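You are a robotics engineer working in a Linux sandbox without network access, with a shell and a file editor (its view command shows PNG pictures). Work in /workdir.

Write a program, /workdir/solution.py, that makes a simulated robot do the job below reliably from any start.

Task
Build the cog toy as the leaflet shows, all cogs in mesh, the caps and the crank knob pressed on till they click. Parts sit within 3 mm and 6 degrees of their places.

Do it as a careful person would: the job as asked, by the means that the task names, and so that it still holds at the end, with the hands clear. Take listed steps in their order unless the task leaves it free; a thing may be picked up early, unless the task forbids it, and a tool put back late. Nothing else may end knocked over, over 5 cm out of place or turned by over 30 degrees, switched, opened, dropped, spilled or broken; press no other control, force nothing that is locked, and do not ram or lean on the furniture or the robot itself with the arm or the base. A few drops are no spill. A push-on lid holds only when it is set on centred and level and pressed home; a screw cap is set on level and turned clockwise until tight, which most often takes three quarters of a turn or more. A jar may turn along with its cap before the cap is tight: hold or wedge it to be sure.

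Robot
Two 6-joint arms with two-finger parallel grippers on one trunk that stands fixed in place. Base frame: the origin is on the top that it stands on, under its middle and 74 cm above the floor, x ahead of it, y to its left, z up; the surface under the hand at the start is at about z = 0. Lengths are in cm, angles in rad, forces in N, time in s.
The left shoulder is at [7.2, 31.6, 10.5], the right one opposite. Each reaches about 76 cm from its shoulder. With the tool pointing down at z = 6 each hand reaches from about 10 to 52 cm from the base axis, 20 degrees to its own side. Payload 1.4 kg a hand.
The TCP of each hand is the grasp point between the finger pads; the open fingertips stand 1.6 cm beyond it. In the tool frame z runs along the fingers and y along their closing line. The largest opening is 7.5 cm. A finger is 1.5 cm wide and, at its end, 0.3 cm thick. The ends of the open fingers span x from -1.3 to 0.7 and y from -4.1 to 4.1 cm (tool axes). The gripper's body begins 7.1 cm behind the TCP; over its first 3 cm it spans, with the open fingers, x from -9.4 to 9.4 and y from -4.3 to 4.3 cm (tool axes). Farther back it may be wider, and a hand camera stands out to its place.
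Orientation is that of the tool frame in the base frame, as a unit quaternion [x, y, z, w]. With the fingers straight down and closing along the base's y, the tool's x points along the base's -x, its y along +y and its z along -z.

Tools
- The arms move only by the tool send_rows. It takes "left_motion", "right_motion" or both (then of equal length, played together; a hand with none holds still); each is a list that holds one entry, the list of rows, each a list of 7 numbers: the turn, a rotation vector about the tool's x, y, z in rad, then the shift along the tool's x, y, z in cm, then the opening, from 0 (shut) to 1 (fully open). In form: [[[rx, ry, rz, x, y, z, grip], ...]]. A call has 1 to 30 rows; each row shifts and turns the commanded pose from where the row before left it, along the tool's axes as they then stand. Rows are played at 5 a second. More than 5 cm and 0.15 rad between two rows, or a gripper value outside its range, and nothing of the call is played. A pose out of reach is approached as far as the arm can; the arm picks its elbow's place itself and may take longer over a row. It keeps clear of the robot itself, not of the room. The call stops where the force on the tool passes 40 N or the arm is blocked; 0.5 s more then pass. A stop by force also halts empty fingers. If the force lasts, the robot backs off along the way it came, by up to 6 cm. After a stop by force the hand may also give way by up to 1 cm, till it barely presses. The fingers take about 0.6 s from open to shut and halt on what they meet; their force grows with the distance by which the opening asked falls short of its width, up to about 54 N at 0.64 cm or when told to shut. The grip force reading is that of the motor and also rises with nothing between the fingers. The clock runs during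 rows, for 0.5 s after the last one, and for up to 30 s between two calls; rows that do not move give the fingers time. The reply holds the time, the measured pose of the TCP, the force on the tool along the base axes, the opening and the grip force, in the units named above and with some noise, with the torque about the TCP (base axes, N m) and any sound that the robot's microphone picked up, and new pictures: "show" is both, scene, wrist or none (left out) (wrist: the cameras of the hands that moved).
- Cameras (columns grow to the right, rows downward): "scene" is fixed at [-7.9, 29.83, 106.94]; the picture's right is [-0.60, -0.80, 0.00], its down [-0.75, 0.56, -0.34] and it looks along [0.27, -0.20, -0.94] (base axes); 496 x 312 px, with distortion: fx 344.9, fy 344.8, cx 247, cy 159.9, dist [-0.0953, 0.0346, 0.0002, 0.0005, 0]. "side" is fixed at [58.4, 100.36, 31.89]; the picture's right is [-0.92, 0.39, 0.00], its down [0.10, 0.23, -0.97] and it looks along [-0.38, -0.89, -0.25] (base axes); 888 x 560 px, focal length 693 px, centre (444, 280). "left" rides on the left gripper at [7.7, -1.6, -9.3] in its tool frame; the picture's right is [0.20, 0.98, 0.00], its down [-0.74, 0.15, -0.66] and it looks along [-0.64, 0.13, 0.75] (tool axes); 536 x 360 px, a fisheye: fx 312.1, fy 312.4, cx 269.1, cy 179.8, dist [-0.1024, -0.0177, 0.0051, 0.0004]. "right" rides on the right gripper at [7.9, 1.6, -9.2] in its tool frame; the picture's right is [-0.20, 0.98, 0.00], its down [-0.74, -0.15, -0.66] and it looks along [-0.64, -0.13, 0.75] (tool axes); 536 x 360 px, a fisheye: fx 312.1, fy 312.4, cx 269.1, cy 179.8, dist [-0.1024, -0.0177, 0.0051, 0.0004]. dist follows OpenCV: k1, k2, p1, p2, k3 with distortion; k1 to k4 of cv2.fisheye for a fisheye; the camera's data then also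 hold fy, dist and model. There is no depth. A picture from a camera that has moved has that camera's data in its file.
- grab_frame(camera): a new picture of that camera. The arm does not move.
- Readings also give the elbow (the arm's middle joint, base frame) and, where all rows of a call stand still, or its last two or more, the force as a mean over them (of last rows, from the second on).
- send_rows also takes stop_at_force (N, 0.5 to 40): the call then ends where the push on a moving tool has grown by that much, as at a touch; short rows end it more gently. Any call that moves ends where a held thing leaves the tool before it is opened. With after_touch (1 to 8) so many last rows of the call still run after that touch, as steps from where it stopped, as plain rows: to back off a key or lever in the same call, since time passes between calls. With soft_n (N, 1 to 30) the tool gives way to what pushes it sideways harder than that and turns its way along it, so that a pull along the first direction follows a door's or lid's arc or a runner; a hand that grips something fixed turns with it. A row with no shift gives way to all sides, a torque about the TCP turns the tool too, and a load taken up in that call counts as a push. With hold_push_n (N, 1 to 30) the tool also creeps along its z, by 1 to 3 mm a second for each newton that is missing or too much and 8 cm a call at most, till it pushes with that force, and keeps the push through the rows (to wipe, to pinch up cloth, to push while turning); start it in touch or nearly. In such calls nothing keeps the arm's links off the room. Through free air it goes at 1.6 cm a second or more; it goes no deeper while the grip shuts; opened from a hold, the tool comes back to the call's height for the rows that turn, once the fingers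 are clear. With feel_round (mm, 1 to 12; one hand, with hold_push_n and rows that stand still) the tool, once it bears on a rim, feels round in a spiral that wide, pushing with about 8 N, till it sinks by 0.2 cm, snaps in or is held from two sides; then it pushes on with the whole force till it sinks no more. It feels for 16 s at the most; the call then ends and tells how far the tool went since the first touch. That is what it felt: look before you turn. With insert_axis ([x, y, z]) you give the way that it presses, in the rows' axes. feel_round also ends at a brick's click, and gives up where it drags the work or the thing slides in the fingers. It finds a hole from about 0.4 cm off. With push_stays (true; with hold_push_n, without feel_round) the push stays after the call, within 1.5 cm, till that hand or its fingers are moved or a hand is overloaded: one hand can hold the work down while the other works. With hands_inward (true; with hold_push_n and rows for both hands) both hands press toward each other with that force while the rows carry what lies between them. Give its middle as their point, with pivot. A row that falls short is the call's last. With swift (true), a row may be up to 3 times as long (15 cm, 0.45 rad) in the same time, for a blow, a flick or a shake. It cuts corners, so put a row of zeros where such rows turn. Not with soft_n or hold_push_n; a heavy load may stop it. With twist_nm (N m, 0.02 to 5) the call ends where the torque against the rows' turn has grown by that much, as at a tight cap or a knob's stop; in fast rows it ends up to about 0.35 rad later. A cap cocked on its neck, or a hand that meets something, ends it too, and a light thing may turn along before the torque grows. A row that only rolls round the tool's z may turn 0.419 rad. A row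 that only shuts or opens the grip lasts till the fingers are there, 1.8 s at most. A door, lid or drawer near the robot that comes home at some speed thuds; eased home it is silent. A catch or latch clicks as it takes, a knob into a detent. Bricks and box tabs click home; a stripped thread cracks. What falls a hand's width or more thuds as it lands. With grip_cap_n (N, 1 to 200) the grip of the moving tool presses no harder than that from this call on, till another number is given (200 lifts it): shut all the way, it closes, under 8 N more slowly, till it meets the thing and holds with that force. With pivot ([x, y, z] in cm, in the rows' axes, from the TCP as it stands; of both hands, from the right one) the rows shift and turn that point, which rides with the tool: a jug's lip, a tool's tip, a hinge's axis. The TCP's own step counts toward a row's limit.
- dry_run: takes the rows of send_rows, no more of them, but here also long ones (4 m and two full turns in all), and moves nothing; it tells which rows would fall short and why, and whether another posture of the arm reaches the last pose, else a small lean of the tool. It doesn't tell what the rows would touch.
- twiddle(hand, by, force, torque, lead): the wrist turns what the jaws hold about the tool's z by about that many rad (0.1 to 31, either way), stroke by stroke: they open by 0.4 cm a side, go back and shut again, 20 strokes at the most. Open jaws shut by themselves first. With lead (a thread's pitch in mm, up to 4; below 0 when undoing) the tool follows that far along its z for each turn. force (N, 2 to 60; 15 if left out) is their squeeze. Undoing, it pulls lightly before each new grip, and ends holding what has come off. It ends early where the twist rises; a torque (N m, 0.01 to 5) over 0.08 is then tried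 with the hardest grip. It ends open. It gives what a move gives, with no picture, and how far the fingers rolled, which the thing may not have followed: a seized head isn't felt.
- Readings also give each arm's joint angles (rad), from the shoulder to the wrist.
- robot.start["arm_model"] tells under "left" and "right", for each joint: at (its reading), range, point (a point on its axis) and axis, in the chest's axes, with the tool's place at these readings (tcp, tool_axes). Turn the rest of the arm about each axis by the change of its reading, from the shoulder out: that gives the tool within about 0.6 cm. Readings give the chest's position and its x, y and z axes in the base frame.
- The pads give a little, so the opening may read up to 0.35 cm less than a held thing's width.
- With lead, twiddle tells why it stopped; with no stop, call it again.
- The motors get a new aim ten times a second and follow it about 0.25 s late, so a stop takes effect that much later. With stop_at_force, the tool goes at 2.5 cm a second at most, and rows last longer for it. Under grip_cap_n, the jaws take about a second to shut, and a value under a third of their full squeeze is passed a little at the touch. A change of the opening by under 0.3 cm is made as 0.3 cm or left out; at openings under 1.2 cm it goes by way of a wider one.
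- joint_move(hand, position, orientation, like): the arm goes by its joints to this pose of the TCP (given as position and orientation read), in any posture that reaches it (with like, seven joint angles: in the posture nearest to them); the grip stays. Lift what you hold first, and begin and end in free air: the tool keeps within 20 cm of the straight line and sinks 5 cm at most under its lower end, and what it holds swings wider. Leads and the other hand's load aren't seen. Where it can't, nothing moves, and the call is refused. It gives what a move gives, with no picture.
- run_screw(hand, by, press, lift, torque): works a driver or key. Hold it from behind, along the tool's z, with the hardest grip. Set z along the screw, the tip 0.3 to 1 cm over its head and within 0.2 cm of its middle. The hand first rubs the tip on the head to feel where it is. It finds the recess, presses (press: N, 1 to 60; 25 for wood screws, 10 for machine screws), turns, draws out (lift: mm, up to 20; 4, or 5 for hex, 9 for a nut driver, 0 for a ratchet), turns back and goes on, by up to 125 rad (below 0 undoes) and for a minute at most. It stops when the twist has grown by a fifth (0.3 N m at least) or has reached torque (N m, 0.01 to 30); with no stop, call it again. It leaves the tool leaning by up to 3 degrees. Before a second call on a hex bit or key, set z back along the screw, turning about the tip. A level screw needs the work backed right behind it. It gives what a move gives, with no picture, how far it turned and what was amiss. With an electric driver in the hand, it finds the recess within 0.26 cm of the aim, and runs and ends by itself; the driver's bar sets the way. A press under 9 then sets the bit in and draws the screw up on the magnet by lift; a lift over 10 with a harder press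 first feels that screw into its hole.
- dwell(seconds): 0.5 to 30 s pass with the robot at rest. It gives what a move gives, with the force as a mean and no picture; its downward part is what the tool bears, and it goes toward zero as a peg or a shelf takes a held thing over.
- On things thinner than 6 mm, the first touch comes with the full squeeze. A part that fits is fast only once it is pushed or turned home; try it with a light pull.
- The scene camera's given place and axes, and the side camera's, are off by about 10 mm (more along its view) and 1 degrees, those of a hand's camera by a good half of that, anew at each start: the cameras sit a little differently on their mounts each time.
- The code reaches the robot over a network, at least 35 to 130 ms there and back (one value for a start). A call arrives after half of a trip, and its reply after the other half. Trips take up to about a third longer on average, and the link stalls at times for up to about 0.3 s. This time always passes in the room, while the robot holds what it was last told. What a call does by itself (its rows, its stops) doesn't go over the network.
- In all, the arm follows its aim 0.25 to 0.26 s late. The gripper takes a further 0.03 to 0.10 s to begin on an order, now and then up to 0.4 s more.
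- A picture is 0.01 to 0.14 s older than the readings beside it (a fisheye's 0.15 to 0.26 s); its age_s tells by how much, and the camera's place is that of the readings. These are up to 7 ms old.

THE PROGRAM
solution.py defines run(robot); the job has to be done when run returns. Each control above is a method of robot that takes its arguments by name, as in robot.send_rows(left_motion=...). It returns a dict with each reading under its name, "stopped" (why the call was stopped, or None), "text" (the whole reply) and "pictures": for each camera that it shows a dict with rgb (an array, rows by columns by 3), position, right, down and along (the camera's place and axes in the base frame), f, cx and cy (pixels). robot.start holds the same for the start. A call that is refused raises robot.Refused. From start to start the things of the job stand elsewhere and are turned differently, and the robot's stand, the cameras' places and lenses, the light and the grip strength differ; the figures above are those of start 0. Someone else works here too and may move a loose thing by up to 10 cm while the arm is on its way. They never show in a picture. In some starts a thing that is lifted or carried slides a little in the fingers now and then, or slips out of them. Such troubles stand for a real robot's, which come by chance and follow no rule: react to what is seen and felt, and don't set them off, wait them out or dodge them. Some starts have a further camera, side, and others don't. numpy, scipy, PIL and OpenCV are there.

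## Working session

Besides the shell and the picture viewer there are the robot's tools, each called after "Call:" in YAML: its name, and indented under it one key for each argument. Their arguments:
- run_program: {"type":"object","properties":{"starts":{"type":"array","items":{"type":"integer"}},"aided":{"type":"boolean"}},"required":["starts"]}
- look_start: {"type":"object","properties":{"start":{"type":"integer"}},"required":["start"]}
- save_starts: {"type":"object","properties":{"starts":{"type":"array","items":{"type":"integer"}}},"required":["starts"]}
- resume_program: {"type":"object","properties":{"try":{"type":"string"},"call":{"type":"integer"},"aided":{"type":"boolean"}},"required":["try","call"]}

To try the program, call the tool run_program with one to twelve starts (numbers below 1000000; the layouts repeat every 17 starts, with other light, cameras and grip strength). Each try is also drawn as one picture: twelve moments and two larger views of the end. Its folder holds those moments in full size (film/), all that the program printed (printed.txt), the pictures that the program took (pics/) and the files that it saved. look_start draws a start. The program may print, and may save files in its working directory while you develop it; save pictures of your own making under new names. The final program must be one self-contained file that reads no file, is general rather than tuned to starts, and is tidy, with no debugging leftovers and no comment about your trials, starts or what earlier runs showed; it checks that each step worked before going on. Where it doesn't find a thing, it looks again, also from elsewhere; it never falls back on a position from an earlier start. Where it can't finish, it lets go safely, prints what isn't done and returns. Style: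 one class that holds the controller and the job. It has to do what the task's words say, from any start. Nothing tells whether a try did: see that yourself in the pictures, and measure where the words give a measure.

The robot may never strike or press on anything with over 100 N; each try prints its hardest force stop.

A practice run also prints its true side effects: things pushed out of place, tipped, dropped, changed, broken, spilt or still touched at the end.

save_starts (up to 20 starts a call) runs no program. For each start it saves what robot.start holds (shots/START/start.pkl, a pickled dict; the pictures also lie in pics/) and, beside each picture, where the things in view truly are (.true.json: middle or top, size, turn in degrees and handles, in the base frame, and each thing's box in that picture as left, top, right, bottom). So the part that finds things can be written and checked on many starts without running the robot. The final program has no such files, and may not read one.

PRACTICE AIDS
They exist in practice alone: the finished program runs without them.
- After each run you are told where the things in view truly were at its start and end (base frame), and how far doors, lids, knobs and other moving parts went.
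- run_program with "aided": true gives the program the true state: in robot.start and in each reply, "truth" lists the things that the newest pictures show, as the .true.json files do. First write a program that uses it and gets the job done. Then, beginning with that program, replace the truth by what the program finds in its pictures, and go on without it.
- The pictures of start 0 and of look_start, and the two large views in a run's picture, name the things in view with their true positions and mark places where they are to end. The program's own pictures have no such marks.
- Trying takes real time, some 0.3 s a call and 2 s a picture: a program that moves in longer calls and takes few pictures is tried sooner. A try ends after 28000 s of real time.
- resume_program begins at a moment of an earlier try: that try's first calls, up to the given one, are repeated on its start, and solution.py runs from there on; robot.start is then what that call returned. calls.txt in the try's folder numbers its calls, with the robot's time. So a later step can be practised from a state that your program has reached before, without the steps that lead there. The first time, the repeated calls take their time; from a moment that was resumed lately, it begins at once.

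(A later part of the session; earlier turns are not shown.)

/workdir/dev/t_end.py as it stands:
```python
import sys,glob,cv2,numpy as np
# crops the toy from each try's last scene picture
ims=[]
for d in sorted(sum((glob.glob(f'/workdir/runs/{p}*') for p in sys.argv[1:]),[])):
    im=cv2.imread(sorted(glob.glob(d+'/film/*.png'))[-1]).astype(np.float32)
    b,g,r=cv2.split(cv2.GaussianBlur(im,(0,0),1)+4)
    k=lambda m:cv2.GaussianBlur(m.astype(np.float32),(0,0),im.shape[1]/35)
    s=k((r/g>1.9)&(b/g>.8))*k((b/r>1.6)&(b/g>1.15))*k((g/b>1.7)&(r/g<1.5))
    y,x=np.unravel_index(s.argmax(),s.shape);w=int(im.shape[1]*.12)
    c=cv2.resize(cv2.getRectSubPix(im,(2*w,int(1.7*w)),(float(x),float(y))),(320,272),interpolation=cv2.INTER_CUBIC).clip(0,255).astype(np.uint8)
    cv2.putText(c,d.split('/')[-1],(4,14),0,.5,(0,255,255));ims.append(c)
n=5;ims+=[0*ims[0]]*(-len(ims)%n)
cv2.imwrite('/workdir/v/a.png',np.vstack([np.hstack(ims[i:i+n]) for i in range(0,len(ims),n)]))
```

View /workdir/v/a.png

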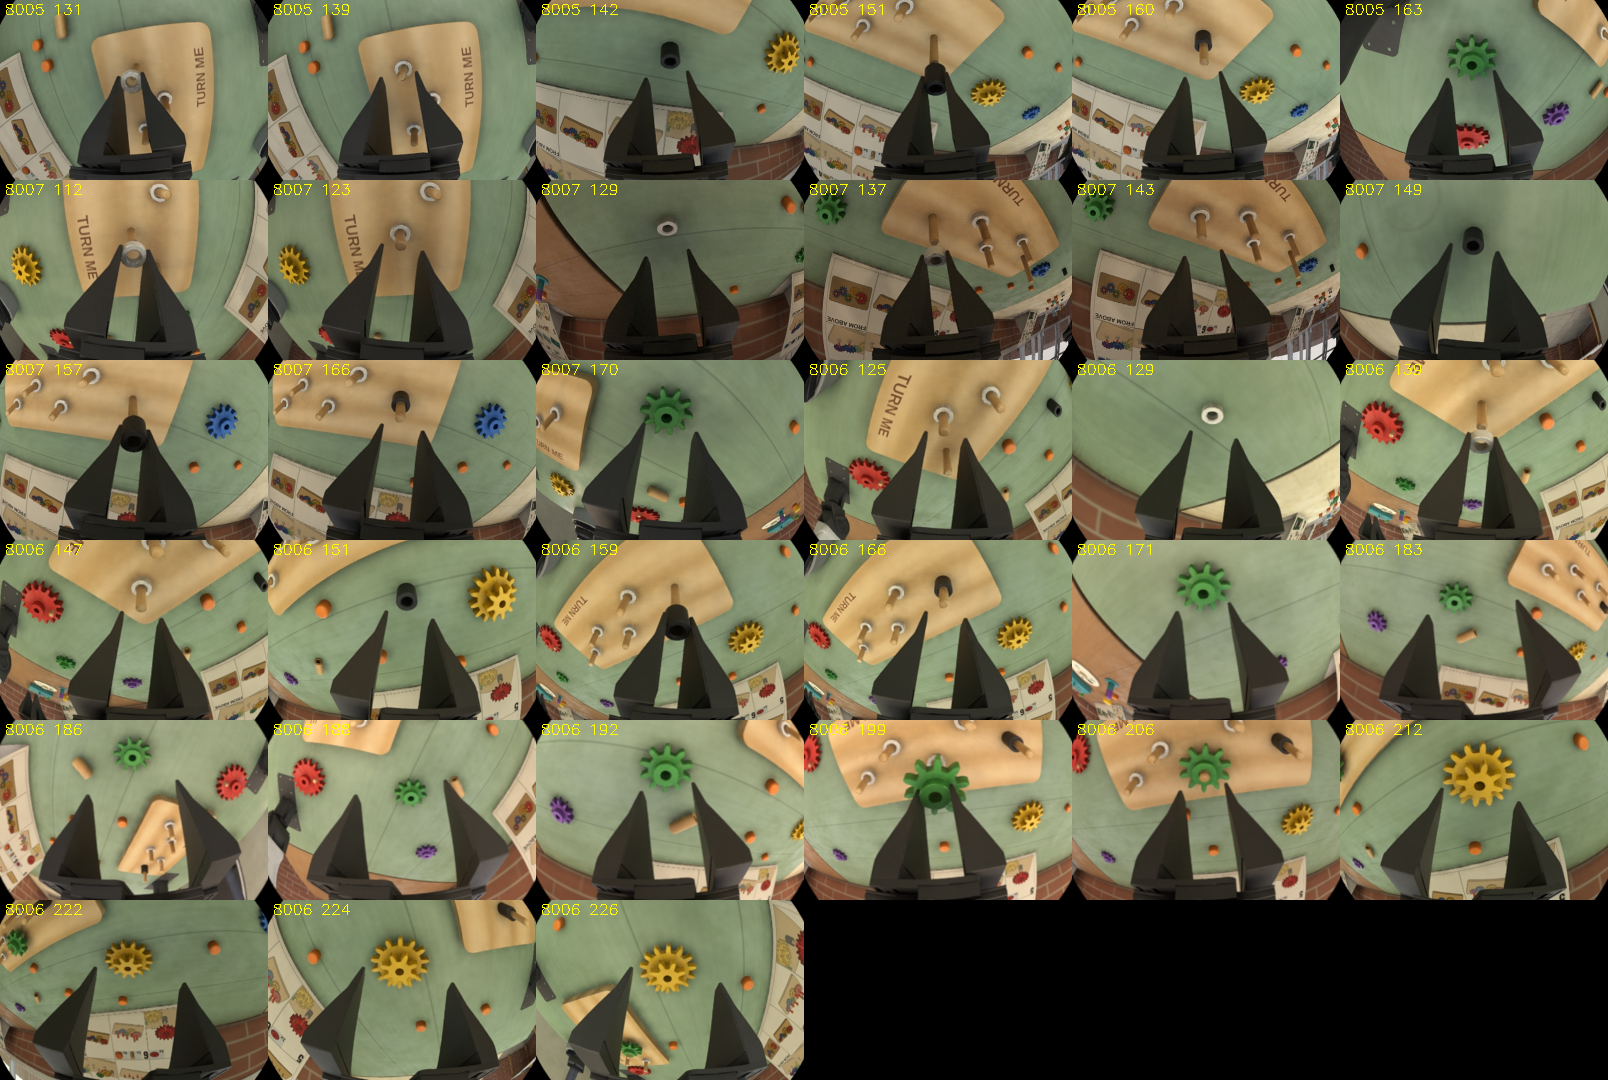

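Call:
run_program:
  starts: [8013,8014,8015,8016,8017,8018,8019,8020,8021,8022,8023,8024]

```text
start 8013: the program ran to its end; ended at 795 s after 504 calls; force stops 0; side effects: none; picture: runs/053_start8013/film.png
truly, at the start (base frame, cm): cog board middle [37.0, -15.9, 3.7], turned -45.0 degrees; red cog middle [66.0, -43.9, 1.1], turned 162.0 degrees; tall spacer middle [44.6, -1.2, 1.2], turned -92.0 degrees; yellow cog middle [12.4, -6.3, 1.4], turned 157.0 degrees; short spacer middle [7.6, 7.2, 0.5], turned 19.0 degrees; green cog middle [55.4, -50.9, 1.1], turned 169.0 degrees; short spacer middle [21.8, 6.6, 0.5], turned -47.0 degrees; blue cog middle [15.2, 23.6, 1.1], turned -148.0 degrees; short spacer middle [42.7, -49.0, 0.5], turned 161.0 degrees; purple cog middle [40.9, -38.9, 1.1], turned 60.0 degrees; short spacer middle [58.6, -31.1, 0.5], turned -82.0 degrees; axle cap middle [37.6, 5.1, 0.8], turned -7.0 degrees; axle cap middle [37.0, 15.2, 0.8], turned -63.0 degrees; axle cap middle [28.5, 12.0, 0.8], turned -48.0 degrees; axle cap middle [67.5, -24.6, 0.8], turned -83.0 degrees; axle cap middle [52.4, -26.0, 0.8], turned 124.0 degrees
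truly, at the end (base frame, cm): cog board middle [37.0, -15.9, 3.7], turned -45.0 degrees; red cog middle [31.4, -9.1, 5.5], turned -135.0 degrees; tall spacer middle [31.3, -9.1, 3.2], turned 164.0 degrees; yellow cog middle [33.4, -14.8, 4.3], turned 126.0 degrees; short spacer middle [40.5, -19.8, 2.5], turned 31.0 degrees; green cog middle [39.4, -14.3, 4.0], turned -3.0 degrees; short spacer middle [33.4, -14.9, 2.5], turned -92.0 degrees; blue cog middle [40.4, -19.8, 4.0], turned -129.0 degrees; short spacer middle [39.5, -14.3, 2.5], turned -157.0 degrees; purple cog middle [45.9, -21.0, 4.0], turned -179.0 degrees; short spacer middle [45.9, -21.0, 2.5], turned -98.0 degrees; axle cap middle [31.3, -9.1, 7.4], turned -114.0 degrees; axle cap middle [40.5, -19.8, 5.9], turned -137.0 degrees; axle cap middle [39.5, -14.3, 5.9], turned -154.0 degrees; axle cap middle [45.9, -21.0, 5.9], turned 7.0 degrees; axle cap middle [33.4, -14.8, 6.4], turned -118.0 degrees
The cog toy is built.

start 8014: the program ran to its end; ended at 709 s after 455 calls; force stops 0; side effects: none; picture: runs/053_start8014/film.png
truly, at the start (base frame, cm): cog board middle [26.2, -1.2, 3.7], turned -179.0 degrees; red cog middle [18.9, -23.7, 1.1], turned 62.0 degrees; tall spacer middle [15.1, 17.1, 1.2], turned -99.0 degrees; yellow cog middle [3.4, 14.7, 1.4], turned -151.0 degrees; short spacer middle [51.0, 22.3, 0.5], turned 55.0 degrees; green cog middle [59.9, -29.3, 1.1], turned 157.0 degrees; short spacer middle [36.4, 27.9, 0.5], turned -33.0 degrees; blue cog middle [31.7, 14.3, 1.1], turned 144.0 degrees; short spacer middle [44.0, -17.6, 0.5], turned 61.0 degrees; purple cog middle [24.5, -45.2, 1.1], turned 0.0 degrees; short spacer middle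 [29.3, -14.7, 0.5], turned -170.0 degrees; axle cap middle [44.7, -4.7, 0.8], turned 147.0 degrees; axle cap middle [41.8, 14.5, 0.8], turned 7.0 degrees; axle cap middle [46.0, 9.3, 0.8], turned -100.0 degrees; axle cap middle [49.0, -0.6, 0.8], turned -15.0 degrees; axle cap middle [34.1, -40.5, 0.8], turned -115.0 degrees
truly, at the end (base frame, cm): cog board middle [26.2, -1.2, 3.7], turned -179.0 degrees; red cog middle [35.0, -1.8, 5.5], turned -87.0 degrees; tall spacer middle [35.1, -1.9, 3.2], turned -5.0 degrees; yellow cog middle [29.5, 0.5, 4.3], turned -142.0 degrees; short spacer middle [16.3, -4.0, 2.5], turned -70.0 degrees; green cog middle [25.6, -4.2, 4.0], turned -134.0 degrees; short spacer middle [29.5, 0.5, 2.5], turned -75.0 degrees; blue cog middle [21.0, -1.0, 4.0], turned 119.0 degrees; short spacer middle [21.0, -0.9, 2.5], turned 109.0 degrees; purple cog middle [16.3, -4.0, 4.0], turned 94.0 degrees; short spacer middle [25.6, -4.2, 2.5], turned -165.0 degrees; axle cap middle [21.0, -1.0, 5.9], turned 13.0 degrees; axle cap middle [29.5, 0.6, 6.4], turned -5.0 degrees; axle cap middle [25.6, -4.1, 5.9], turned -103.0 degrees; axle cap middle [16.3, -4.0, 5.9], turned -88.0 degrees; axle cap middle [35.0, -1.9, 7.4], turned -144.0 degrees
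The cog toy is built.

start 8015: the program ran to its end; ended at 656 s after 402 calls; force stops 0; side effects: none; picture: runs/053_start8015/film.png
truly, at the start (base frame, cm): cog board middle [29.3, -8.5, 3.7], turned -91.0 degrees; red cog middle [30.7, -31.0, 1.1], turned -89.0 degrees; tall spacer middle [37.7, 12.4, 1.2], turned -70.0 degrees; yellow cog middle [22.2, 14.6, 1.4], turned -79.0 degrees; short spacer middle [46.0, 9.2, 0.5], turned 131.0 degrees; green cog middle [40.4, -45.2, 1.1], turned 23.0 degrees; short spacer middle [39.2, 20.8, 0.5], turned -136.0 degrees; blue cog middle [26.7, 29.8, 1.1], turned 63.0 degrees; short spacer middle [39.7, -28.3, 0.5], turned -37.0 degrees; purple cog middle [47.6, -28.1, 1.1], turned 119.0 degrees; short spacer middle [20.0, -29.8, 0.5], turned -110.0 degrees; axle cap middle [8.2, 0.5, 0.8], turned -146.0 degrees; axle cap middle [47.6, 19.0, 0.8], turned -53.0 degrees; axle cap middle [17.5, 7.1, 0.8], turned -85.0 degrees; axle cap middle [42.1, -38.1, 0.8], turned -83.0 degrees; axle cap middle [43.2, -18.9, 0.8], turned 153.0 degrees
truly, at the end (base frame, cm): cog board middle [29.3, -8.5, 3.7], turned -91.0 degrees; red cog middle [30.3, 0.3, 5.5], turned 15.0 degrees; tall spacer middle [30.4, 0.3, 3.2], turned -17.0 degrees; yellow cog middle [27.7, -5.1, 4.3], turned 2.0 degrees; short spacer middle [31.7, -18.4, 2.5], turned 26.0 degrees; green cog middle [32.2, -9.2, 4.0], turned 96.0 degrees; short spacer middle [28.9, -13.6, 2.5], turned 12.0 degrees; blue cog middle [28.9, -13.6, 4.0], turned -27.0 degrees; short spacer middle [27.7, -5.1, 2.5], turned 25.0 degrees; purple cog middle [31.8, -18.4, 4.0], turned 64.0 degrees; short spacer middle [32.2, -9.1, 2.5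], turned -35.0 degrees; axle cap middle [31.7, -18.5, 5.9], turned -24.0 degrees; axle cap middle [28.9, -13.7, 5.9], turned 54.0 degrees; axle cap middle [30.3, 0.3, 7.4], turned 18.0 degrees; axle cap middle [32.2, -9.2, 5.9], turned -24.0 degrees; axle cap middle [27.6, -5.1, 6.4], turned -161.0 degrees
The cog toy is built.

start 8016: the program ran to its end; ended at 578 s after 384 calls; force stops 0; side effects: none; picture: runs/053_start8016/film.png
truly, at the start (base frame, cm): cog board middle [27.5, -3.9, 3.7], turned -87.0 degrees; red cog middle [32.7, -39.2, 1.1], turned 104.0 degrees; tall spacer middle [16.7, 33.6, 1.2], turned -10.0 degrees; yellow cog middle [37.9, 39.1, 1.4], turned 72.0 degrees; short spacer middle [4.5, 13.2, 0.5], turned -36.0 degrees; green cog middle [9.9, -13.4, 1.1], turned -93.0 degrees; short spacer middle [16.6, 23.3, 0.5], turned 51.0 degrees; blue cog middle [52.0, 31.0, 1.1], turned 118.0 degrees; short spacer middle [41.8, 4.5, 0.5], turned 29.0 degrees; purple cog middle [36.4, -24.4, 1.1], turned -158.0 degrees; short spacer middle [21.3, -42.8, 0.5], turned -12.0 degrees; axle cap middle [27.3, 16.6, 0.8], turned 179.0 degrees; axle cap middle [34.9, 14.6, 0.8], turned -74.0 degrees; axle cap middle [42.9, -6.9, 0.8], turned -154.0 degrees; axle cap middle [41.0, -15.9, 0.8], turned 56.0 degrees; axle cap middle [11.7, -21.1, 0.8], turned 131.0 degrees
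truly, at the end (base frame, cm): cog board middle [27.5, -3.9, 3.7], turned -87.0 degrees; red cog middle [27.9, 4.9, 5.5], turned -175.0 degrees; tall spacer middle [27.9, 5.0, 3.2], turned -12.0 degrees; yellow cog middle [25.5, -0.7, 4.3], turned -8.0 degrees; green cog middle [30.4, -4.4, 4.0], turned -60.0 degrees; short spacer middle [30.6, -13.6, 2.5], turned 113.0 degrees; blue cog middle [27.4, -9.1, 4.0], turned 52.0 degrees; short spacer middle [30.4, -4.4, 2.5], turned -1.0 degrees; purple cog middle [30.5, -13.6, 4.0], turned -129.0 degrees; short spacer middle [25.6, -0.7, 2.5], turned 108.0 degrees; axle cap middle [27.4, -9.1, 5.9], turned -106.0 degrees; axle cap middle [27.9, 5.0, 7.4], turned -13.0 degrees; axle cap middle [30.4, -4.4, 5.9], turned 147.0 degrees; axle cap middle [25.6, -0.7, 6.4], turned 104.0 degrees; axle cap middle [30.6, -13.7, 5.9], turned 146.0 degrees; crank knob middle [25.2, 4.7, 7.6], turned -17.0 degrees
The cog toy is built.

start 8017: the program ran to its end; ended at 619 s after 433 calls; force stops 0; side effects: none; picture: runs/053_start8017/film.png
truly, at the start (base frame, cm): cog board middle [33.0, -13.5, 3.7], turned -179.0 degrees; red cog middle [41.8, -41.8, 1.1], turned 75.0 degrees; tall spacer middle [24.3, -0.9, 1.2], turned 82.0 degrees; yellow cog middle [31.2, 1.9, 1.4], turned 93.0 degrees; short spacer middle [38.1, 20.2, 0.5], turned 86.0 degrees; green cog middle [29.9, -60.3, 1.1], turned 111.0 degrees; short spacer middle [51.1, -25.2, 0.5], turned 76.0 degrees; blue cog middle [8.9, 10.4, 1.1], turned -42.0 degrees; short spacer middle [52.9, -54.5, 0.5], turned -118.0 degrees; purple cog middle [8.3, -61.6, 1.1], turned -168.0 degrees; short spacer middle [16.0, -29.6, 0.5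], turned -35.0 degrees; axle cap middle [15.7, 23.6, 0.8], turned -115.0 degrees; axle cap middle [9.4, -11.3, 0.8], turned -17.0 degrees; axle cap middle [27.6, 13.6, 0.8], turned 134.0 degrees; axle cap middle [25.4, -34.8, 0.8], turned 162.0 degrees; axle cap middle [42.6, -53.1, 0.8], turned 10.0 degrees
truly, at the end (base frame, cm): cog board middle [33.0, -13.5, 3.7], turned -179.0 degrees; red cog middle [41.9, -14.1, 5.5], turned 154.0 degrees; tall spacer middle [41.8, -14.1, 3.2], turned 33.0 degrees; yellow cog middle [36.2, -11.6, 4.3], turned 45.0 degrees; short spacer middle [27.8, -13.4, 2.5], turned -20.0 degrees; green cog middle [32.4, -16.4, 4.0], turned -175.0 degrees; short spacer middle [36.2, -11.7, 2.5], turned 153.0 degrees; blue cog middle [27.8, -13.4, 4.0], turned -21.0 degrees; short spacer middle [32.4, -16.4, 2.5], turned -13.0 degrees; purple cog middle [23.1, -16.4, 4.0], turned -64.0 degrees; short spacer middle [23.1, -16.4, 2.5], turned 29.0 degrees; axle cap middle [23.1, -16.4, 5.9], turned -71.0 degrees; axle cap middle [36.3, -11.7, 6.4], turned -108.0 degrees; axle cap middle [27.8, -13.3, 5.9], turned 150.0 degrees; axle cap middle [41.8, -14.1, 7.4], turned 100.0 degrees; axle cap middle [32.4, -16.4, 5.9], turned 146.0 degrees
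The cog toy is built.

start 8018: the program ran to its end; ended at 586 s after 436 calls; force stops 0; side effects: none; picture: runs/053_start8018/film.png
truly, at the start (base frame, cm): cog board middle [27.3, -11.8, 3.7], turned -93.0 degrees; red cog middle [38.1, -36.4, 1.1], turned 75.0 degrees; tall spacer middle [45.1, -17.7, 1.2], turned -79.0 degrees; yellow cog middle [31.1, 14.2, 1.4], turned 177.0 degrees; short spacer middle [50.8, 4.2, 0.5], turned 148.0 degrees; green cog middle [17.6, -44.8, 1.1], turned -165.0 degrees; short spacer middle [24.7, 31.4, 0.5], turned 125.0 degrees; blue cog middle [15.2, 21.1, 1.1], turned -103.0 degrees; short spacer middle [39.7, -51.1, 0.5], turned -178.0 degrees; purple cog middle [54.2, -38.5, 1.1], turned -47.0 degrees; short spacer middle [47.1, -50.6, 0.5], turned 37.0 degrees; axle cap middle [45.9, -6.0, 0.8], turned -36.0 degrees; axle cap middle [40.0, -12.2, 0.8], turned -12.0 degrees; axle cap middle [48.8, 14.0, 0.8], turned 37.0 degrees; axle cap middle [14.8, -29.7, 0.8], turned 72.0 degrees; axle cap middle [24.9, -44.2, 0.8], turned -57.0 degrees
truly, at the end (base frame, cm): cog board middle [27.3, -11.8, 3.7], turned -93.0 degrees; red cog middle [28.6, -3.0, 5.5], turned -134.0 degrees; tall spacer middle [28.5, -3.0, 3.2], turned -24.0 degrees; yellow cog middle [25.7, -8.4, 4.3], turned 164.0 degrees; short spacer middle [29.4, -21.8, 2.5], turned 86.0 degrees; green cog middle [30.1, -12.5, 4.0], turned -63.0 degrees; short spacer middle [26.7, -16.9, 2.5], turned -55.0 degrees; blue cog middle [26.7, -16.9, 4.0], turned 133.0 degrees; short spacer middle [25.7, -8.4, 2.5], turned -113.0 degrees; purple cog middle [29.4, -21.8, 4.0], turned 49.0 degrees; short spacer middle [30.1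, -12.5, 2.5], turned 26.0 degrees; axle cap middle [30.1, -12.5, 5.9], turned -115.0 degrees; axle cap middle [28.5, -3.0, 7.4], turned 29.0 degrees; axle cap middle [26.7, -16.9, 5.9], turned -12.0 degrees; axle cap middle [29.4, -21.8, 5.9], turned -153.0 degrees; axle cap middle [25.7, -8.4, 6.4], turned 45.0 degrees
The cog toy is built.

start 8019: the program ran to its end; ended at 553 s after 362 calls; force stops 0; side effects: none; picture: runs/053_start8019/film.png
truly, at the start (base frame, cm): cog board middle [28.7, 16.2, 3.7], turned -90.0 degrees; red cog middle [11.9, 1.2, 1.1], turned -108.0 degrees; tall spacer middle [45.9, 16.0, 1.2], turned 140.0 degrees; yellow cog middle [18.7, 42.7, 1.4], turned 133.0 degrees; short spacer middle [37.1, 50.4, 0.5], turned 38.0 degrees; green cog middle [16.9, -23.2, 1.1], turned -107.0 degrees; short spacer middle [15.9, 10.3, 0.5], turned 64.0 degrees; blue cog middle [39.6, 41.6, 1.1], turned 11.0 degrees; short spacer middle [45.0, 30.8, 0.5], turned 61.0 degrees; purple cog middle [41.5, -22.0, 1.1], turned -97.0 degrees; short spacer middle [41.4, 10.5, 0.5], turned -70.0 degrees; axle cap middle [31.4, 45.5, 0.8], turned -75.0 degrees; axle cap middle [27.0, 61.8, 0.8], turned 2.0 degrees; axle cap middle [47.0, 8.6, 0.8], turned 74.0 degrees; axle cap middle [29.5, -24.2, 0.8], turned 158.0 degrees; axle cap middle [18.1, -11.3, 0.8], turned 87.0 degrees
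truly, at the end (base frame, cm): cog board middle [28.8, 16.2, 3.7], turned -90.0 degrees; red cog middle [29.5, 25.1, 5.5], turned -36.0 degrees; tall spacer middle [29.5, 25.0, 3.2], turned 116.0 degrees; yellow cog middle [27.0, 19.5, 4.3], turned 17.0 degrees; short spacer middle [28.5, 11.0, 2.5], turned -39.0 degrees; green cog middle [31.7, 15.6, 4.0], turned -173.0 degrees; blue cog middle [28.5, 11.1, 4.0], turned -39.0 degrees; short spacer middle [27.0, 19.5, 2.5], turned 32.0 degrees; purple cog middle [31.5, 6.3, 4.0], turned 45.0 degrees; short spacer middle [31.7, 15.6, 2.5], turned -69.0 degrees; axle cap middle [29.5, 25.0, 7.4], turned -118.0 degrees; axle cap middle [27.0, 19.5, 6.4], turned -87.0 degrees; axle cap middle [28.5, 11.0, 5.9], turned -31.0 degrees; axle cap middle [31.5, 6.3, 5.9], turned -51.0 degrees; axle cap middle [31.7, 15.6, 5.9], turned 68.0 degrees; crank knob middle [31.7, 23.4, 7.6], turned 60.0 degrees
The cog toy is built.

start 8020: the program ran to its end; ended at 567 s after 370 calls; force stops 0; side effects: none; picture: runs/053_start8020/film.png
truly, at the start (base frame, cm): cog board middle [29.2, -0.2, 3.7], turned -7.0 degrees; red cog middle [26.0, -28.9, 1.1], turned -120.0 degrees; tall spacer middle [42.6, 22.7, 1.2], turned 13.0 degrees; yellow cog middle [21.9, 18.2, 1.4], turned -81.0 degrees; short spacer middle [44.7, 16.4, 0.5], turned -61.0 degrees; green cog middle [50.5, -37.6, 1.1], turned -39.0 degrees; short spacer middle [25.7, 32.7, 0.5], turned 21.0 degrees; blue cog middle [35.2, 33.3, 1.1], turned 115.0 degrees; short spacer middle [37.4, -27.4, 0.5], turned -146.0 degrees; purple cog middle [16.4, -15.0, 1.1], turned 90.0 degrees; short spacer middle [50.5, -28.2, 0.5],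 turned 20.0 degrees; axle cap middle [33.4, 18.9, 0.8], turned 91.0 degrees; axle cap middle [45.4, 43.6, 0.8], turned -4.0 degrees; axle cap middle [25.4, 37.1, 0.8], turned -85.0 degrees; axle cap middle [36.2, -35.1, 0.8], turned 26.0 degrees; axle cap middle [32.4, -13.1, 0.8], turned 118.0 degrees
truly, at the end (base frame, cm): cog board middle [29.2, -0.2, 3.7], turned -7.0 degrees; red cog middle [20.5, 1.7, 5.5], turned 8.0 degrees; tall spacer middle [20.6, 1.7, 3.2], turned -36.0 degrees; yellow cog middle [25.7, -1.6, 4.3], turned -130.0 degrees; short spacer middle [25.7, -1.6, 2.5], turned -126.0 degrees; green cog middle [30.1, 2.6, 4.0], turned 15.0 degrees; short spacer middle [30.1, 2.6, 2.5], turned 2.0 degrees; blue cog middle [34.3, -1.1, 4.0], turned -14.0 degrees; short spacer middle [34.3, -1.0, 2.5], turned -29.0 degrees; purple cog middle [39.3, 1.3, 4.0], turned 55.0 degrees; short spacer middle [39.3, 1.3, 2.5], turned 61.0 degrees; axle cap middle [20.5, 1.6, 7.4], turned 58.0 degrees; axle cap middle [30.1, 2.6, 5.9], turned -69.0 degrees; axle cap middle [25.7, -1.5, 6.4], turned -164.0 degrees; axle cap middle [39.3, 1.3, 5.9], turned 82.0 degrees; axle cap middle [34.3, -1.1, 5.9], turned -155.0 degrees
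The cog toy is built.

start 8021: the program ran to its end; ended at 743 s after 525 calls; force stops 0; side effects: none; picture: runs/053_start8021/film.png
truly, at the start (base frame, cm): cog board middle [24.6, -16.0, 3.7], turned -86.0 degrees; red cog middle [15.1, -43.9, 1.1], turned 141.0 degrees; tall spacer middle [54.5, -1.8, 1.2], turned -69.0 degrees; yellow cog middle [0.6, -14.5, 1.4], turned 176.0 degrees; green cog middle [3.3, -56.8, 1.1], turned 105.0 degrees; short spacer middle [27.6, 13.1, 0.5], turned 27.0 degrees; blue cog middle [19.8, 15.1, 1.1], turned 35.0 degrees; short spacer middle [38.0, -25.9, 0.5], turned 71.0 degrees; purple cog middle [39.2, -60.1, 1.1], turned -139.0 degrees; short spacer middle [28.5, -50.6, 0.5], turned -151.0 degrees; axle cap middle [6.4, 14.9, 0.8], turned -158.0 degrees; axle cap middle [13.1, 23.9, 0.8], turned 41.0 degrees; axle cap middle [37.4, -18.7, 0.8], turned -120.0 degrees; axle cap middle [44.3, -30.9, 0.8], turned -165.0 degrees; axle cap middle [29.4, -55.0, 0.8], turned -125.0 degrees; crank knob middle [30.1, -38.3, 0.9], turned -161.0 degrees
truly, at the end (base frame, cm): cog board middle [24.7, -16.0, 3.7], turned -86.0 degrees; red cog middle [24.9, -7.1, 5.5], turned -91.0 degrees; tall spacer middle [24.9, -7.2, 3.2], turned -154.0 degrees; yellow cog middle [22.7, -12.8, 4.3], turned 5.0 degrees; green cog middle [27.5, -16.5, 4.0], turned -76.0 degrees; blue cog middle [24.6, -21.2, 4.0], turned 95.0 degrees; short spacer middle [27.9, -25.7, 2.5], turned 91.0 degrees; purple cog middle [27.9, -25.8, 4.0], turned -145.0 degrees; short spacer middle [22.7, -12.8, 2.5], turned -59.0 degrees; axle cap middle [24.7, -21.2, 5.9], turned 158.0 degrees; axle cap middle [27.9, -25.7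, 5.9], turned -16.0 degrees; axle cap middle [24.9, -7.2, 7.4], turned -87.0 degrees; axle cap middle [27.6, -16.4, 5.9], turned -47.0 degrees; axle cap middle [22.7, -12.8, 6.4], turned -33.0 degrees; crank knob middle [24.9, -9.9, 7.6], turned -130.0 degrees; orange two-by-three brick middle [27.9, 77.2, 1.2], turned -89.0 degrees
The cog toy is built.

start 8022: the program ran to its end; ended at 705 s after 440 calls; force stops 0; side effects: none; picture: runs/053_start8022/film.png
truly, at the start (base frame, cm): cog board middle [29.9, -13.1, 3.7], turned -90.0 degrees; red cog middle [24.6, -53.1, 1.1], turned 3.0 degrees; tall spacer middle [42.6, -3.1, 1.2], turned 119.0 degrees; yellow cog middle [36.2, 12.6, 1.4], turned 12.0 degrees; short spacer middle [37.2, 4.9, 0.5], turned 76.0 degrees; green cog middle [18.9, -36.5, 1.1], turned -176.0 degrees; short spacer middle [12.0, 17.6, 0.5], turned -137.0 degrees; blue cog middle [35.5, 34.5, 1.1], turned -99.0 degrees; short spacer middle [15.7, -12.2, 0.5], turned -33.0 degrees; purple cog middle [37.5, -40.7, 1.1], turned 178.0 degrees; short spacer middle [24.2, -30.5, 0.5], turned -10.0 degrees; axle cap middle [49.8, 20.0, 0.8], turned -54.0 degrees; axle cap middle [19.6, 22.3, 0.8], turned 169.0 degrees; axle cap middle [24.0, 10.8, 0.8], turned -152.0 degrees; axle cap middle [48.4, -30.2, 0.8], turned -175.0 degrees; axle cap middle [47.2, -26.0, 0.8], turned 98.0 degrees
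truly, at the end (base frame, cm): cog board middle [29.9, -13.1, 3.7], turned -90.0 degrees; red cog middle [30.8, -4.2, 5.5], turned 162.0 degrees; tall spacer middle [30.7, -4.2, 3.2], turned 133.0 degrees; yellow cog middle [28.2, -9.8, 4.3], turned -16.0 degrees; short spacer middle [29.6, -18.2, 2.5], turned 62.0 degrees; green cog middle [32.8, -13.6, 4.0], turned -91.0 degrees; short spacer middle [32.6, -23.0, 2.5], turned -46.0 degrees; blue cog middle [29.5, -18.3, 4.0], turned 131.0 degrees; short spacer middle [28.2, -9.8, 2.5], turned -43.0 degrees; purple cog middle [32.5, -23.0, 4.0], turned -162.0 degrees; short spacer middle [32.8, -13.6, 2.5], turned 91.0 degrees; axle cap middle [32.6, -23.0, 5.9], turned -174.0 degrees; axle cap middle [29.6, -18.2, 5.9], turned 63.0 degrees; axle cap middle [32.8, -13.7, 5.9], turned -92.0 degrees; axle cap middle [28.2, -9.8, 6.4], turned -54.0 degrees; axle cap middle [30.7, -4.3, 7.4], turned 9.0 degrees
The cog toy is built.

start 8023: the program ran to its end; ended at 583 s after 373 calls; force stops 0; side effects: none; picture: runs/053_start8023/film.png
truly, at the start (base frame, cm): cog board middle [20.0, 4.6, 3.7], turned -88.0 degrees; red cog middle [14.0, -18.8, 1.1], turned 16.0 degrees; tall spacer middle [33.5, 9.4, 1.2], turned -174.0 degrees; yellow cog middle [36.5, 20.1, 1.4], turned 98.0 degrees; short spacer middle [41.5, 7.4, 0.5], turned 55.0 degrees; green cog middle [26.0, -35.9, 1.1], turned -109.0 degrees; short spacer middle [45.0, 49.6, 0.5], turned -153.0 degrees; blue cog middle [29.2, 47.7, 1.1], turned 39.0 degrees; short spacer middle [27.3, -14.4, 0.5], turned 35.0 degrees; purple cog middle [46.0, -31.5, 1.1], turned -4.0 degrees; short spacer middle [35.3, -23.0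, 0.5], turned 155.0 degrees; axle cap middle [22.5, 33.5, 0.8], turned -53.0 degrees; axle cap middle [36.1, 34.0, 0.8], turned -71.0 degrees; axle cap middle [42.2, 2.4, 0.8], turned -27.0 degrees; axle cap middle [48.2, 14.2, 0.8], turned 72.0 degrees; axle cap middle [31.6, -0.9, 0.8], turned 14.0 degrees
truly, at the end (base frame, cm): cog board middle [20.0, 4.6, 3.7], turned -88.0 degrees; red cog middle [20.4, 13.5, 5.5], turned -59.0 degrees; yellow cog middle [18.1, 7.8, 4.3], turned 70.0 degrees; short spacer middle [19.8, -0.6, 2.5], turned 85.0 degrees; green cog middle [22.9, 4.1, 4.0], turned 45.0 degrees; short spacer middle [22.9, -5.3, 2.5], turned 115.0 degrees; blue cog middle [19.8, -0.6, 4.0], turned -98.0 degrees; short spacer middle [18.1, 7.8, 2.5], turned 157.0 degrees; purple cog middle [22.9, -5.2, 4.0], turned 47.0 degrees; short spacer middle [22.9, 4.1, 2.5], turned -117.0 degrees; axle cap middle [18.1, 7.8, 6.4], turned -130.0 degrees; axle cap middle [20.5, 13.4, 7.4], turned -118.0 degrees; axle cap middle [19.8, -0.6, 5.9], turned -117.0 degrees; axle cap middle [22.9, -5.2, 5.9], turned 88.0 degrees; axle cap middle [22.9, 4.1, 5.9], turned 74.0 degrees; crank knob middle [21.8, 11.1, 7.6], turned -65.0 degrees
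The cog toy is built.

start 8024: the program ran to its end; ended at 569 s after 384 calls; force stops 0; side effects: none; picture: runs/053_start8024/film.png
truly, at the start (base frame, cm): cog board middle [30.8, 21.1, 3.7], turned -82.0 degrees; red cog middle [16.3, -11.4, 1.1], turned 36.0 degrees; tall spacer middle [19.4, 59.5, 1.2], turned 150.0 degrees; yellow cog middle [13.2, 9.7, 1.4], turned 172.0 degrees; short spacer middle [49.7, 50.8, 0.5], turned -96.0 degrees; green cog middle [41.3, -0.9, 1.1], turned 9.0 degrees; short spacer middle [16.8, 18.0, 0.5], turned 142.0 degrees; blue cog middle [28.6, 45.5, 1.1], turned -111.0 degrees; short spacer middle [4.2, 8.7, 0.5], turned 146.0 degrees; purple cog middle [20.7, -23.9, 1.1], turned 122.0 degrees; short spacer middle [31.1, -30.2, 0.5], turned 15.0 degrees; axle cap middle [35.7, 58.7, 0.8], turned 93.0 degrees; axle cap middle [47.1, 38.9, 0.8], turned -16.0 degrees; axle cap middle [39.9, 46.3, 0.8], turned 10.0 degrees; axle cap middle [53.4, -18.2, 0.8], turned 172.0 degrees; axle cap middle [28.0, -14.8, 0.8], turned 52.0 degrees
truly, at the end (base frame, cm): cog board middle [30.9, 21.1, 3.7], turned -82.0 degrees; red cog middle [30.6, 30.0, 5.5], turned 151.0 degrees; tall spacer middle [30.6, 29.9, 3.2], turned 96.0 degrees; yellow cog middle [28.7, 24.2, 4.3], turned -156.0 degrees; short spacer middle [31.2, 16.0, 2.5], turned 31.0 degrees; green cog middle [33.8, 20.9, 4.0], turned 158.0 degrees; short spacer middle [28.7, 24.1, 2.5], turned 149.0 degrees; blue cog middle [31.2, 15.9, 4.0], turned 177.0 degrees; short spacer middle [33.8, 20.9, 2.5], turned 137.0 degrees; purple cog middle [34.7, 11.7, 4.0], turned 89.0 degrees; short spacer middle [34.8, 11.7, 2.5], turned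 65.0 degrees; axle cap middle [33.8, 20.9, 5.9], turned -36.0 degrees; axle cap middle [28.7, 24.2, 6.4], turned -115.0 degrees; axle cap middle [30.5, 30.0, 7.4], turned -14.0 degrees; axle cap middle [34.8, 11.7, 5.9], turned -151.0 degrees; axle cap middle [31.2, 16.0, 5.9], turned 135.0 degrees
The cog toy is built.
```

```bash
cd /workdir; python dev/t_end.py 053; cp v/a.png v/end.png; python - <<'E'
import glob
for d in sorted(glob.glob('runs/05[23]_*')):
    c=[l.split() for l in open(d+'/calls.txt')]
    for i,x in enumerate(c):
        if x[3]=='dwell':
            print(d[-4:],x[0],x[1],' '.join(f"{c[j][3][:2]}{float(c[j][1])-float(c[j-1][1]):.1f}" for j in range(i-3,min(i+7,len(c)))))
E
python - <<'E'
import cv2,numpy as np,glob
def sheet(d,n0,n1,f=.5):
    ims=[]
    for p in sorted(glob.glob(f'/workdir/runs/053_start{d}/pics/*_[lr]*.png'))[n0:n1]:
        im=cv2.resize(cv2.imread(p),None,fx=f,fy=f,interpolation=cv2.INTER_AREA);cv2.putText(im,f"{d} {p.split('/')[-1][:3]}",(4,14),0,.5,(0,255,255));ims.append(im)
    return ims
ims=sheet(8016,34,40)+sheet(8019,34,40)+sheet(8021,34,46)+sheet(8023,36,42)
cv2.imwrite('/workdir/v/a.png',np.vstack([np.hstack(ims[i:i+6]) for i in range(0,len(ims),6)]))
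E
```

```text
8005 81 120.6 se2.1 se1.0 se9.1 dw1.4 se1.0 se2.4 se1.6 dr0.2 se2.2 se1.4
8006 151 225.6 se1.7 dr0.2 se3.3 dw1.5 se1.0 se1.1 dr0.2 se2.7 dr0.2 se3.6
8006 185 282.7 se1.0 se1.6 se1.7 dw1.4 se1.3 se1.1 dr0.2 se1.8 dr0.2 se3.8
8008 114 178.5 se2.0 se1.0 se14.5 dw1.4 se0.9 se2.4 dr0.7 se2.4 se1.0 dr0.1
8008 305 485.4 se2.0 se1.0 se9.8 dw1.4 se1.0 se1.5 dr0.5 se3.7 se3.6 se0.8
8008 326 527.3 se2.2 se1.0 se7.7 dw1.4 se0.8 se1.6 dr2.2 se4.3 se0.8 dr0.1
8009 449 535.8 se1.6 dr1.2 se5.1 dw1.4 se0.9 se1.1 dr0.1 se2.5 dr0.1 se3.8
8013 369 552.9 se2.2 se1.0 se14.5 dw1.3 se0.8 se1.5 se3.4 dr0.1 dr0.1 se4.1
8013 385 581.0 se1.5 dr2.5 se5.6 dw1.4 se1.1 dr0.2 se4.8 se1.1 dr0.2 se4.1
8014 348 535.7 dr2.1 dr0.1 se4.6 dw1.4 se1.0 se1.3 dr0.1 se1.8 dr0.1 se3.8
8017 367 506.9 se2.0 se1.0 se6.3 dw1.4 se0.8 se1.7 dr3.0 se5.4 dr0.1 se2.8
8017 380 532.1 se1.6 dr2.5 se2.3 dw1.4 se1.0 se1.4 dr0.1 se3.6 dr0.2 se3.8
8018 111 160.6 dr0.0 se3.8 se1.5 dw1.3 se1.0 se1.4 dr0.1 se4.0 se1.2 dr0.1
8019 320 488.6 se2.0 se1.1 se14.5 dw1.4 se1.0 se1.6 dr1.5 se6.4 dr0.1 dr0.2
8021 54 80.2 se1.2 se1.0 se1.7 dw1.4 se1.0 dr0.2 se4.6 dr0.2 se3.4 dr0.2
8021 185 292.3 se1.6 dr0.2 se2.0 dw1.4 se1.1 se1.1 dr0.1 se1.8 dr0.2 se3.8
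```

View /workdir/v/end.png

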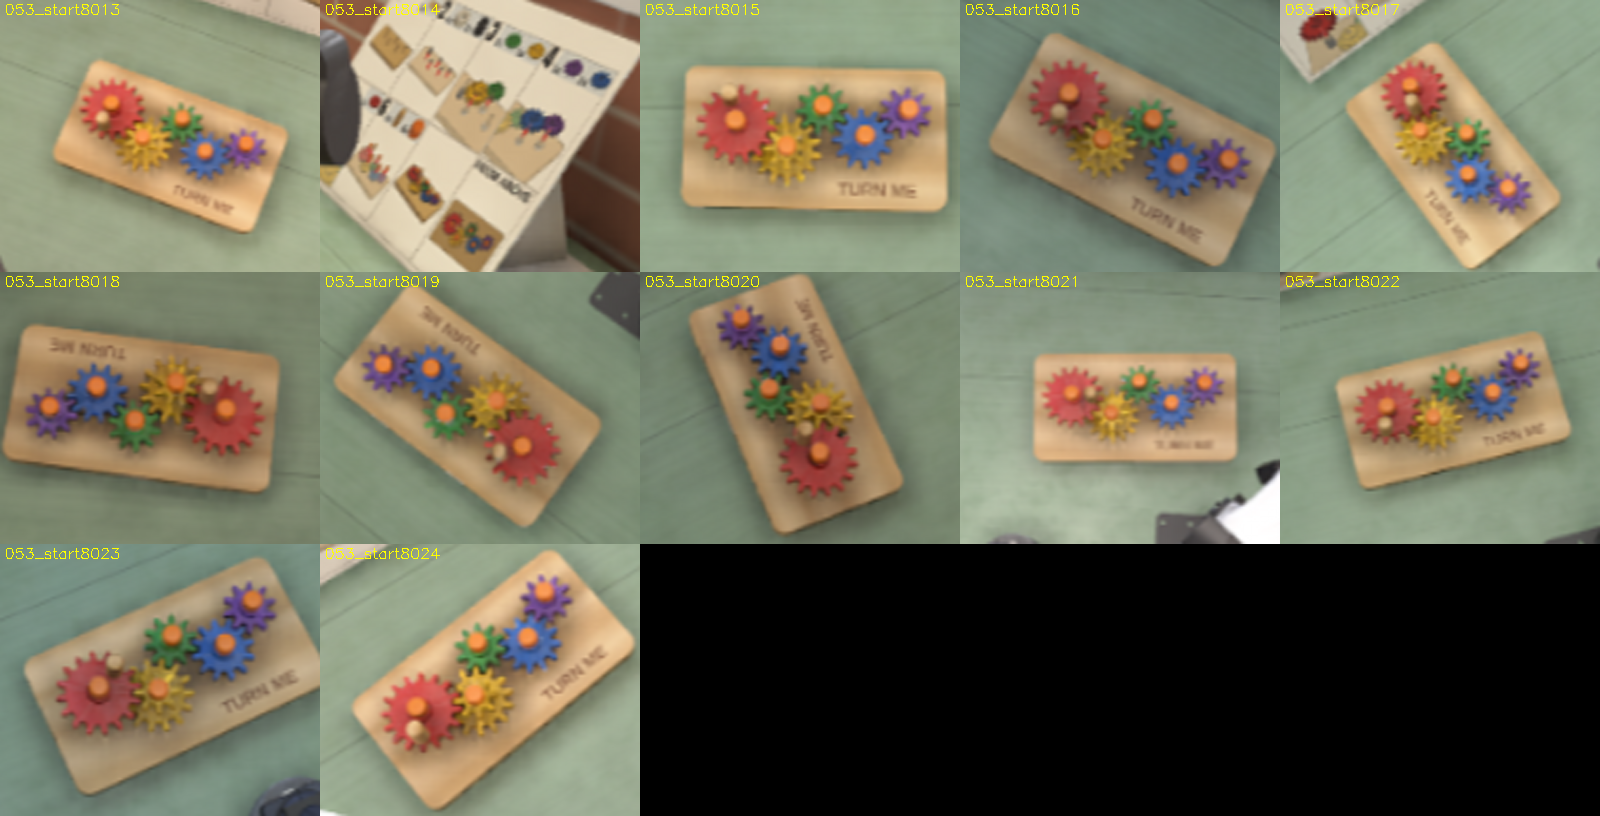

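View /workdir/v/a.png

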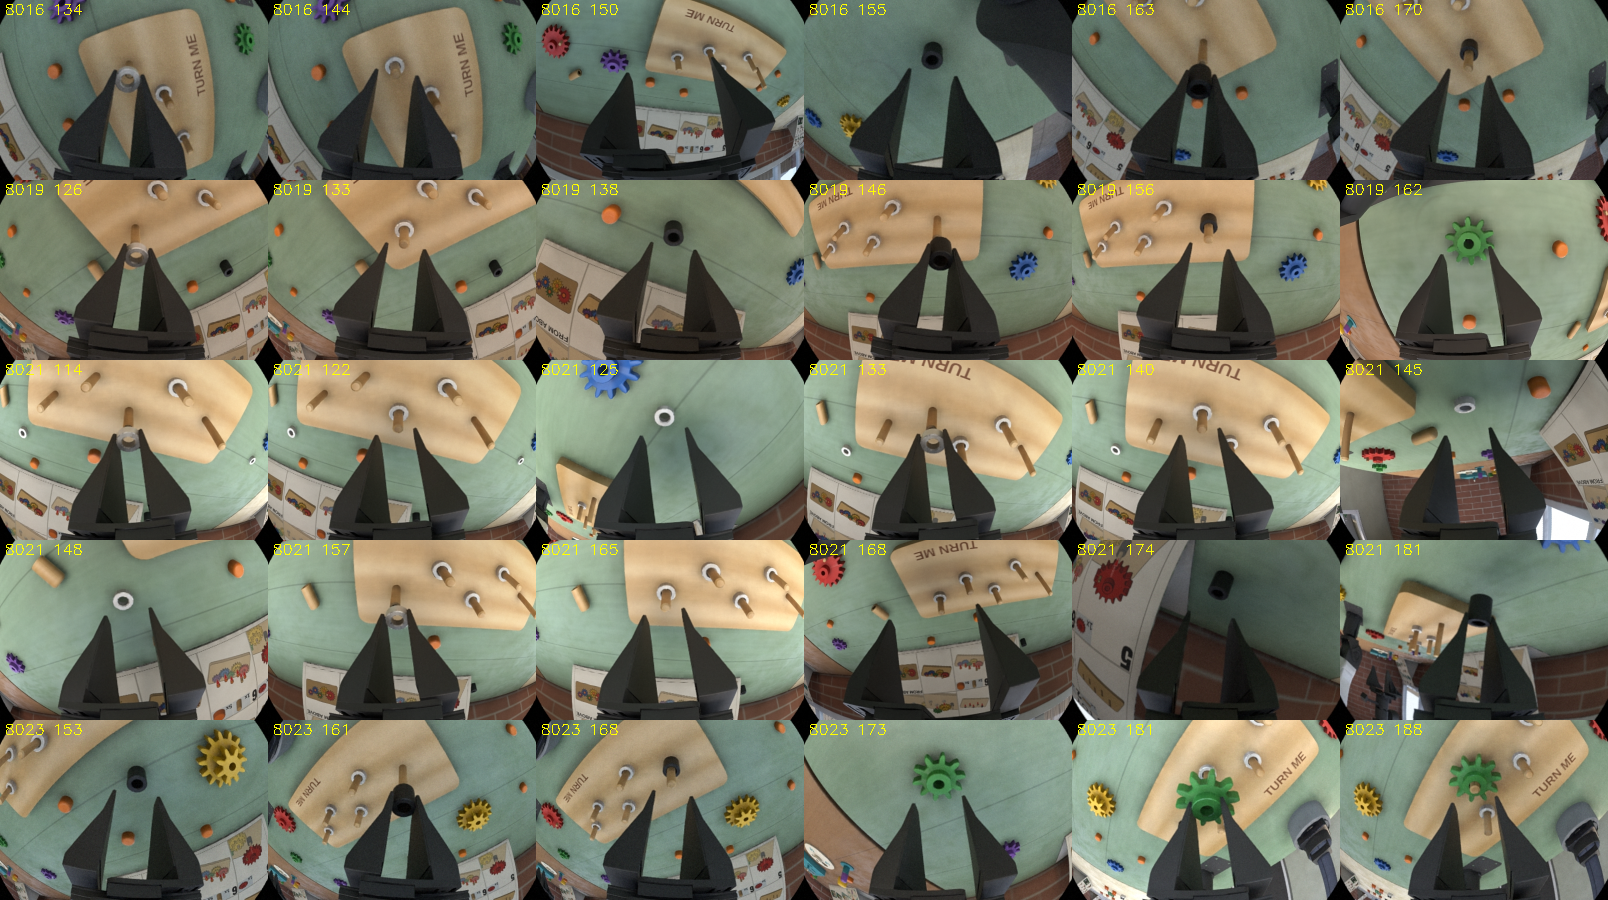

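```bash
cd /workdir; python - <<'E'
import cv2,numpy as np,glob
def tile(p,t):
    im=cv2.resize(cv2.imread(p),(268,180),interpolation=cv2.INTER_AREA);cv2.putText(im,t,(4,14),0,.45,(0,255,255));return im
rows=[]
for s,c in ((8009,449),(8013,385),(8014,348),(8017,380),(8018,111),(8021,54),(8021,185)):
    d=glob.glob(f'runs/05[23]_start{s}')[0];calls=[l.split() for l in open(d+'/calls.txt')]
    ps=sorted(glob.glob(d+'/pics/*_[lr]*.png'));num=lambda p:int(p.split('/')[-1][:3])
    import json
    # the search after a slip shows as three pictures in quick succession
    near=[p for p in ps if c-15<=num(p)<=c*1.16+25]
    k=next((i for i in range(1,len(near)-2) if num(near[i+2])-num(near[i])<=9 and num(near[i])>=min(c,58)*0+c*.9),1)
    sel=near[max(k-1,0):k+5];rows.append(np.hstack([tile(p,f'{s} {num(p)}') for p in sel]+[np.zeros((180,268,3),np.uint8)]*(6-len(sel))))
cv2.imwrite('v/a.png',np.vstack(rows))
E
cmp solution.py dev/final_v13.py && cmp solution.py runs/053_start8024/solution.py && echo same; grep -n "^class \|^import\|^from" solution.py; grep -n -i "trial\|start [0-9]\|truth\|debug\|todo\|earlier run\|open(" solution.py; grep -c "print(" solution.py; python - <<'E'
import ast,re
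s=open('/workdir/solution.py').read();t=ast.parse(s)
names=[n.name for n in ast.walk(t) if isinstance(n,ast.FunctionDef)]
print('unused',[n for n in names if len(re.findall(r'\b'+n+r'\b',s))<2 and n!='__init__'])
E
```

```text
same
7:from contextlib import suppress
8:from itertools import product
9:from types import SimpleNamespace as Record
11:import cv2
12:import numpy as np
13:from numpy.linalg import inv, norm
14:from scipy.spatial.transform import Rotation
656:class CogToy:
4
unused []
```

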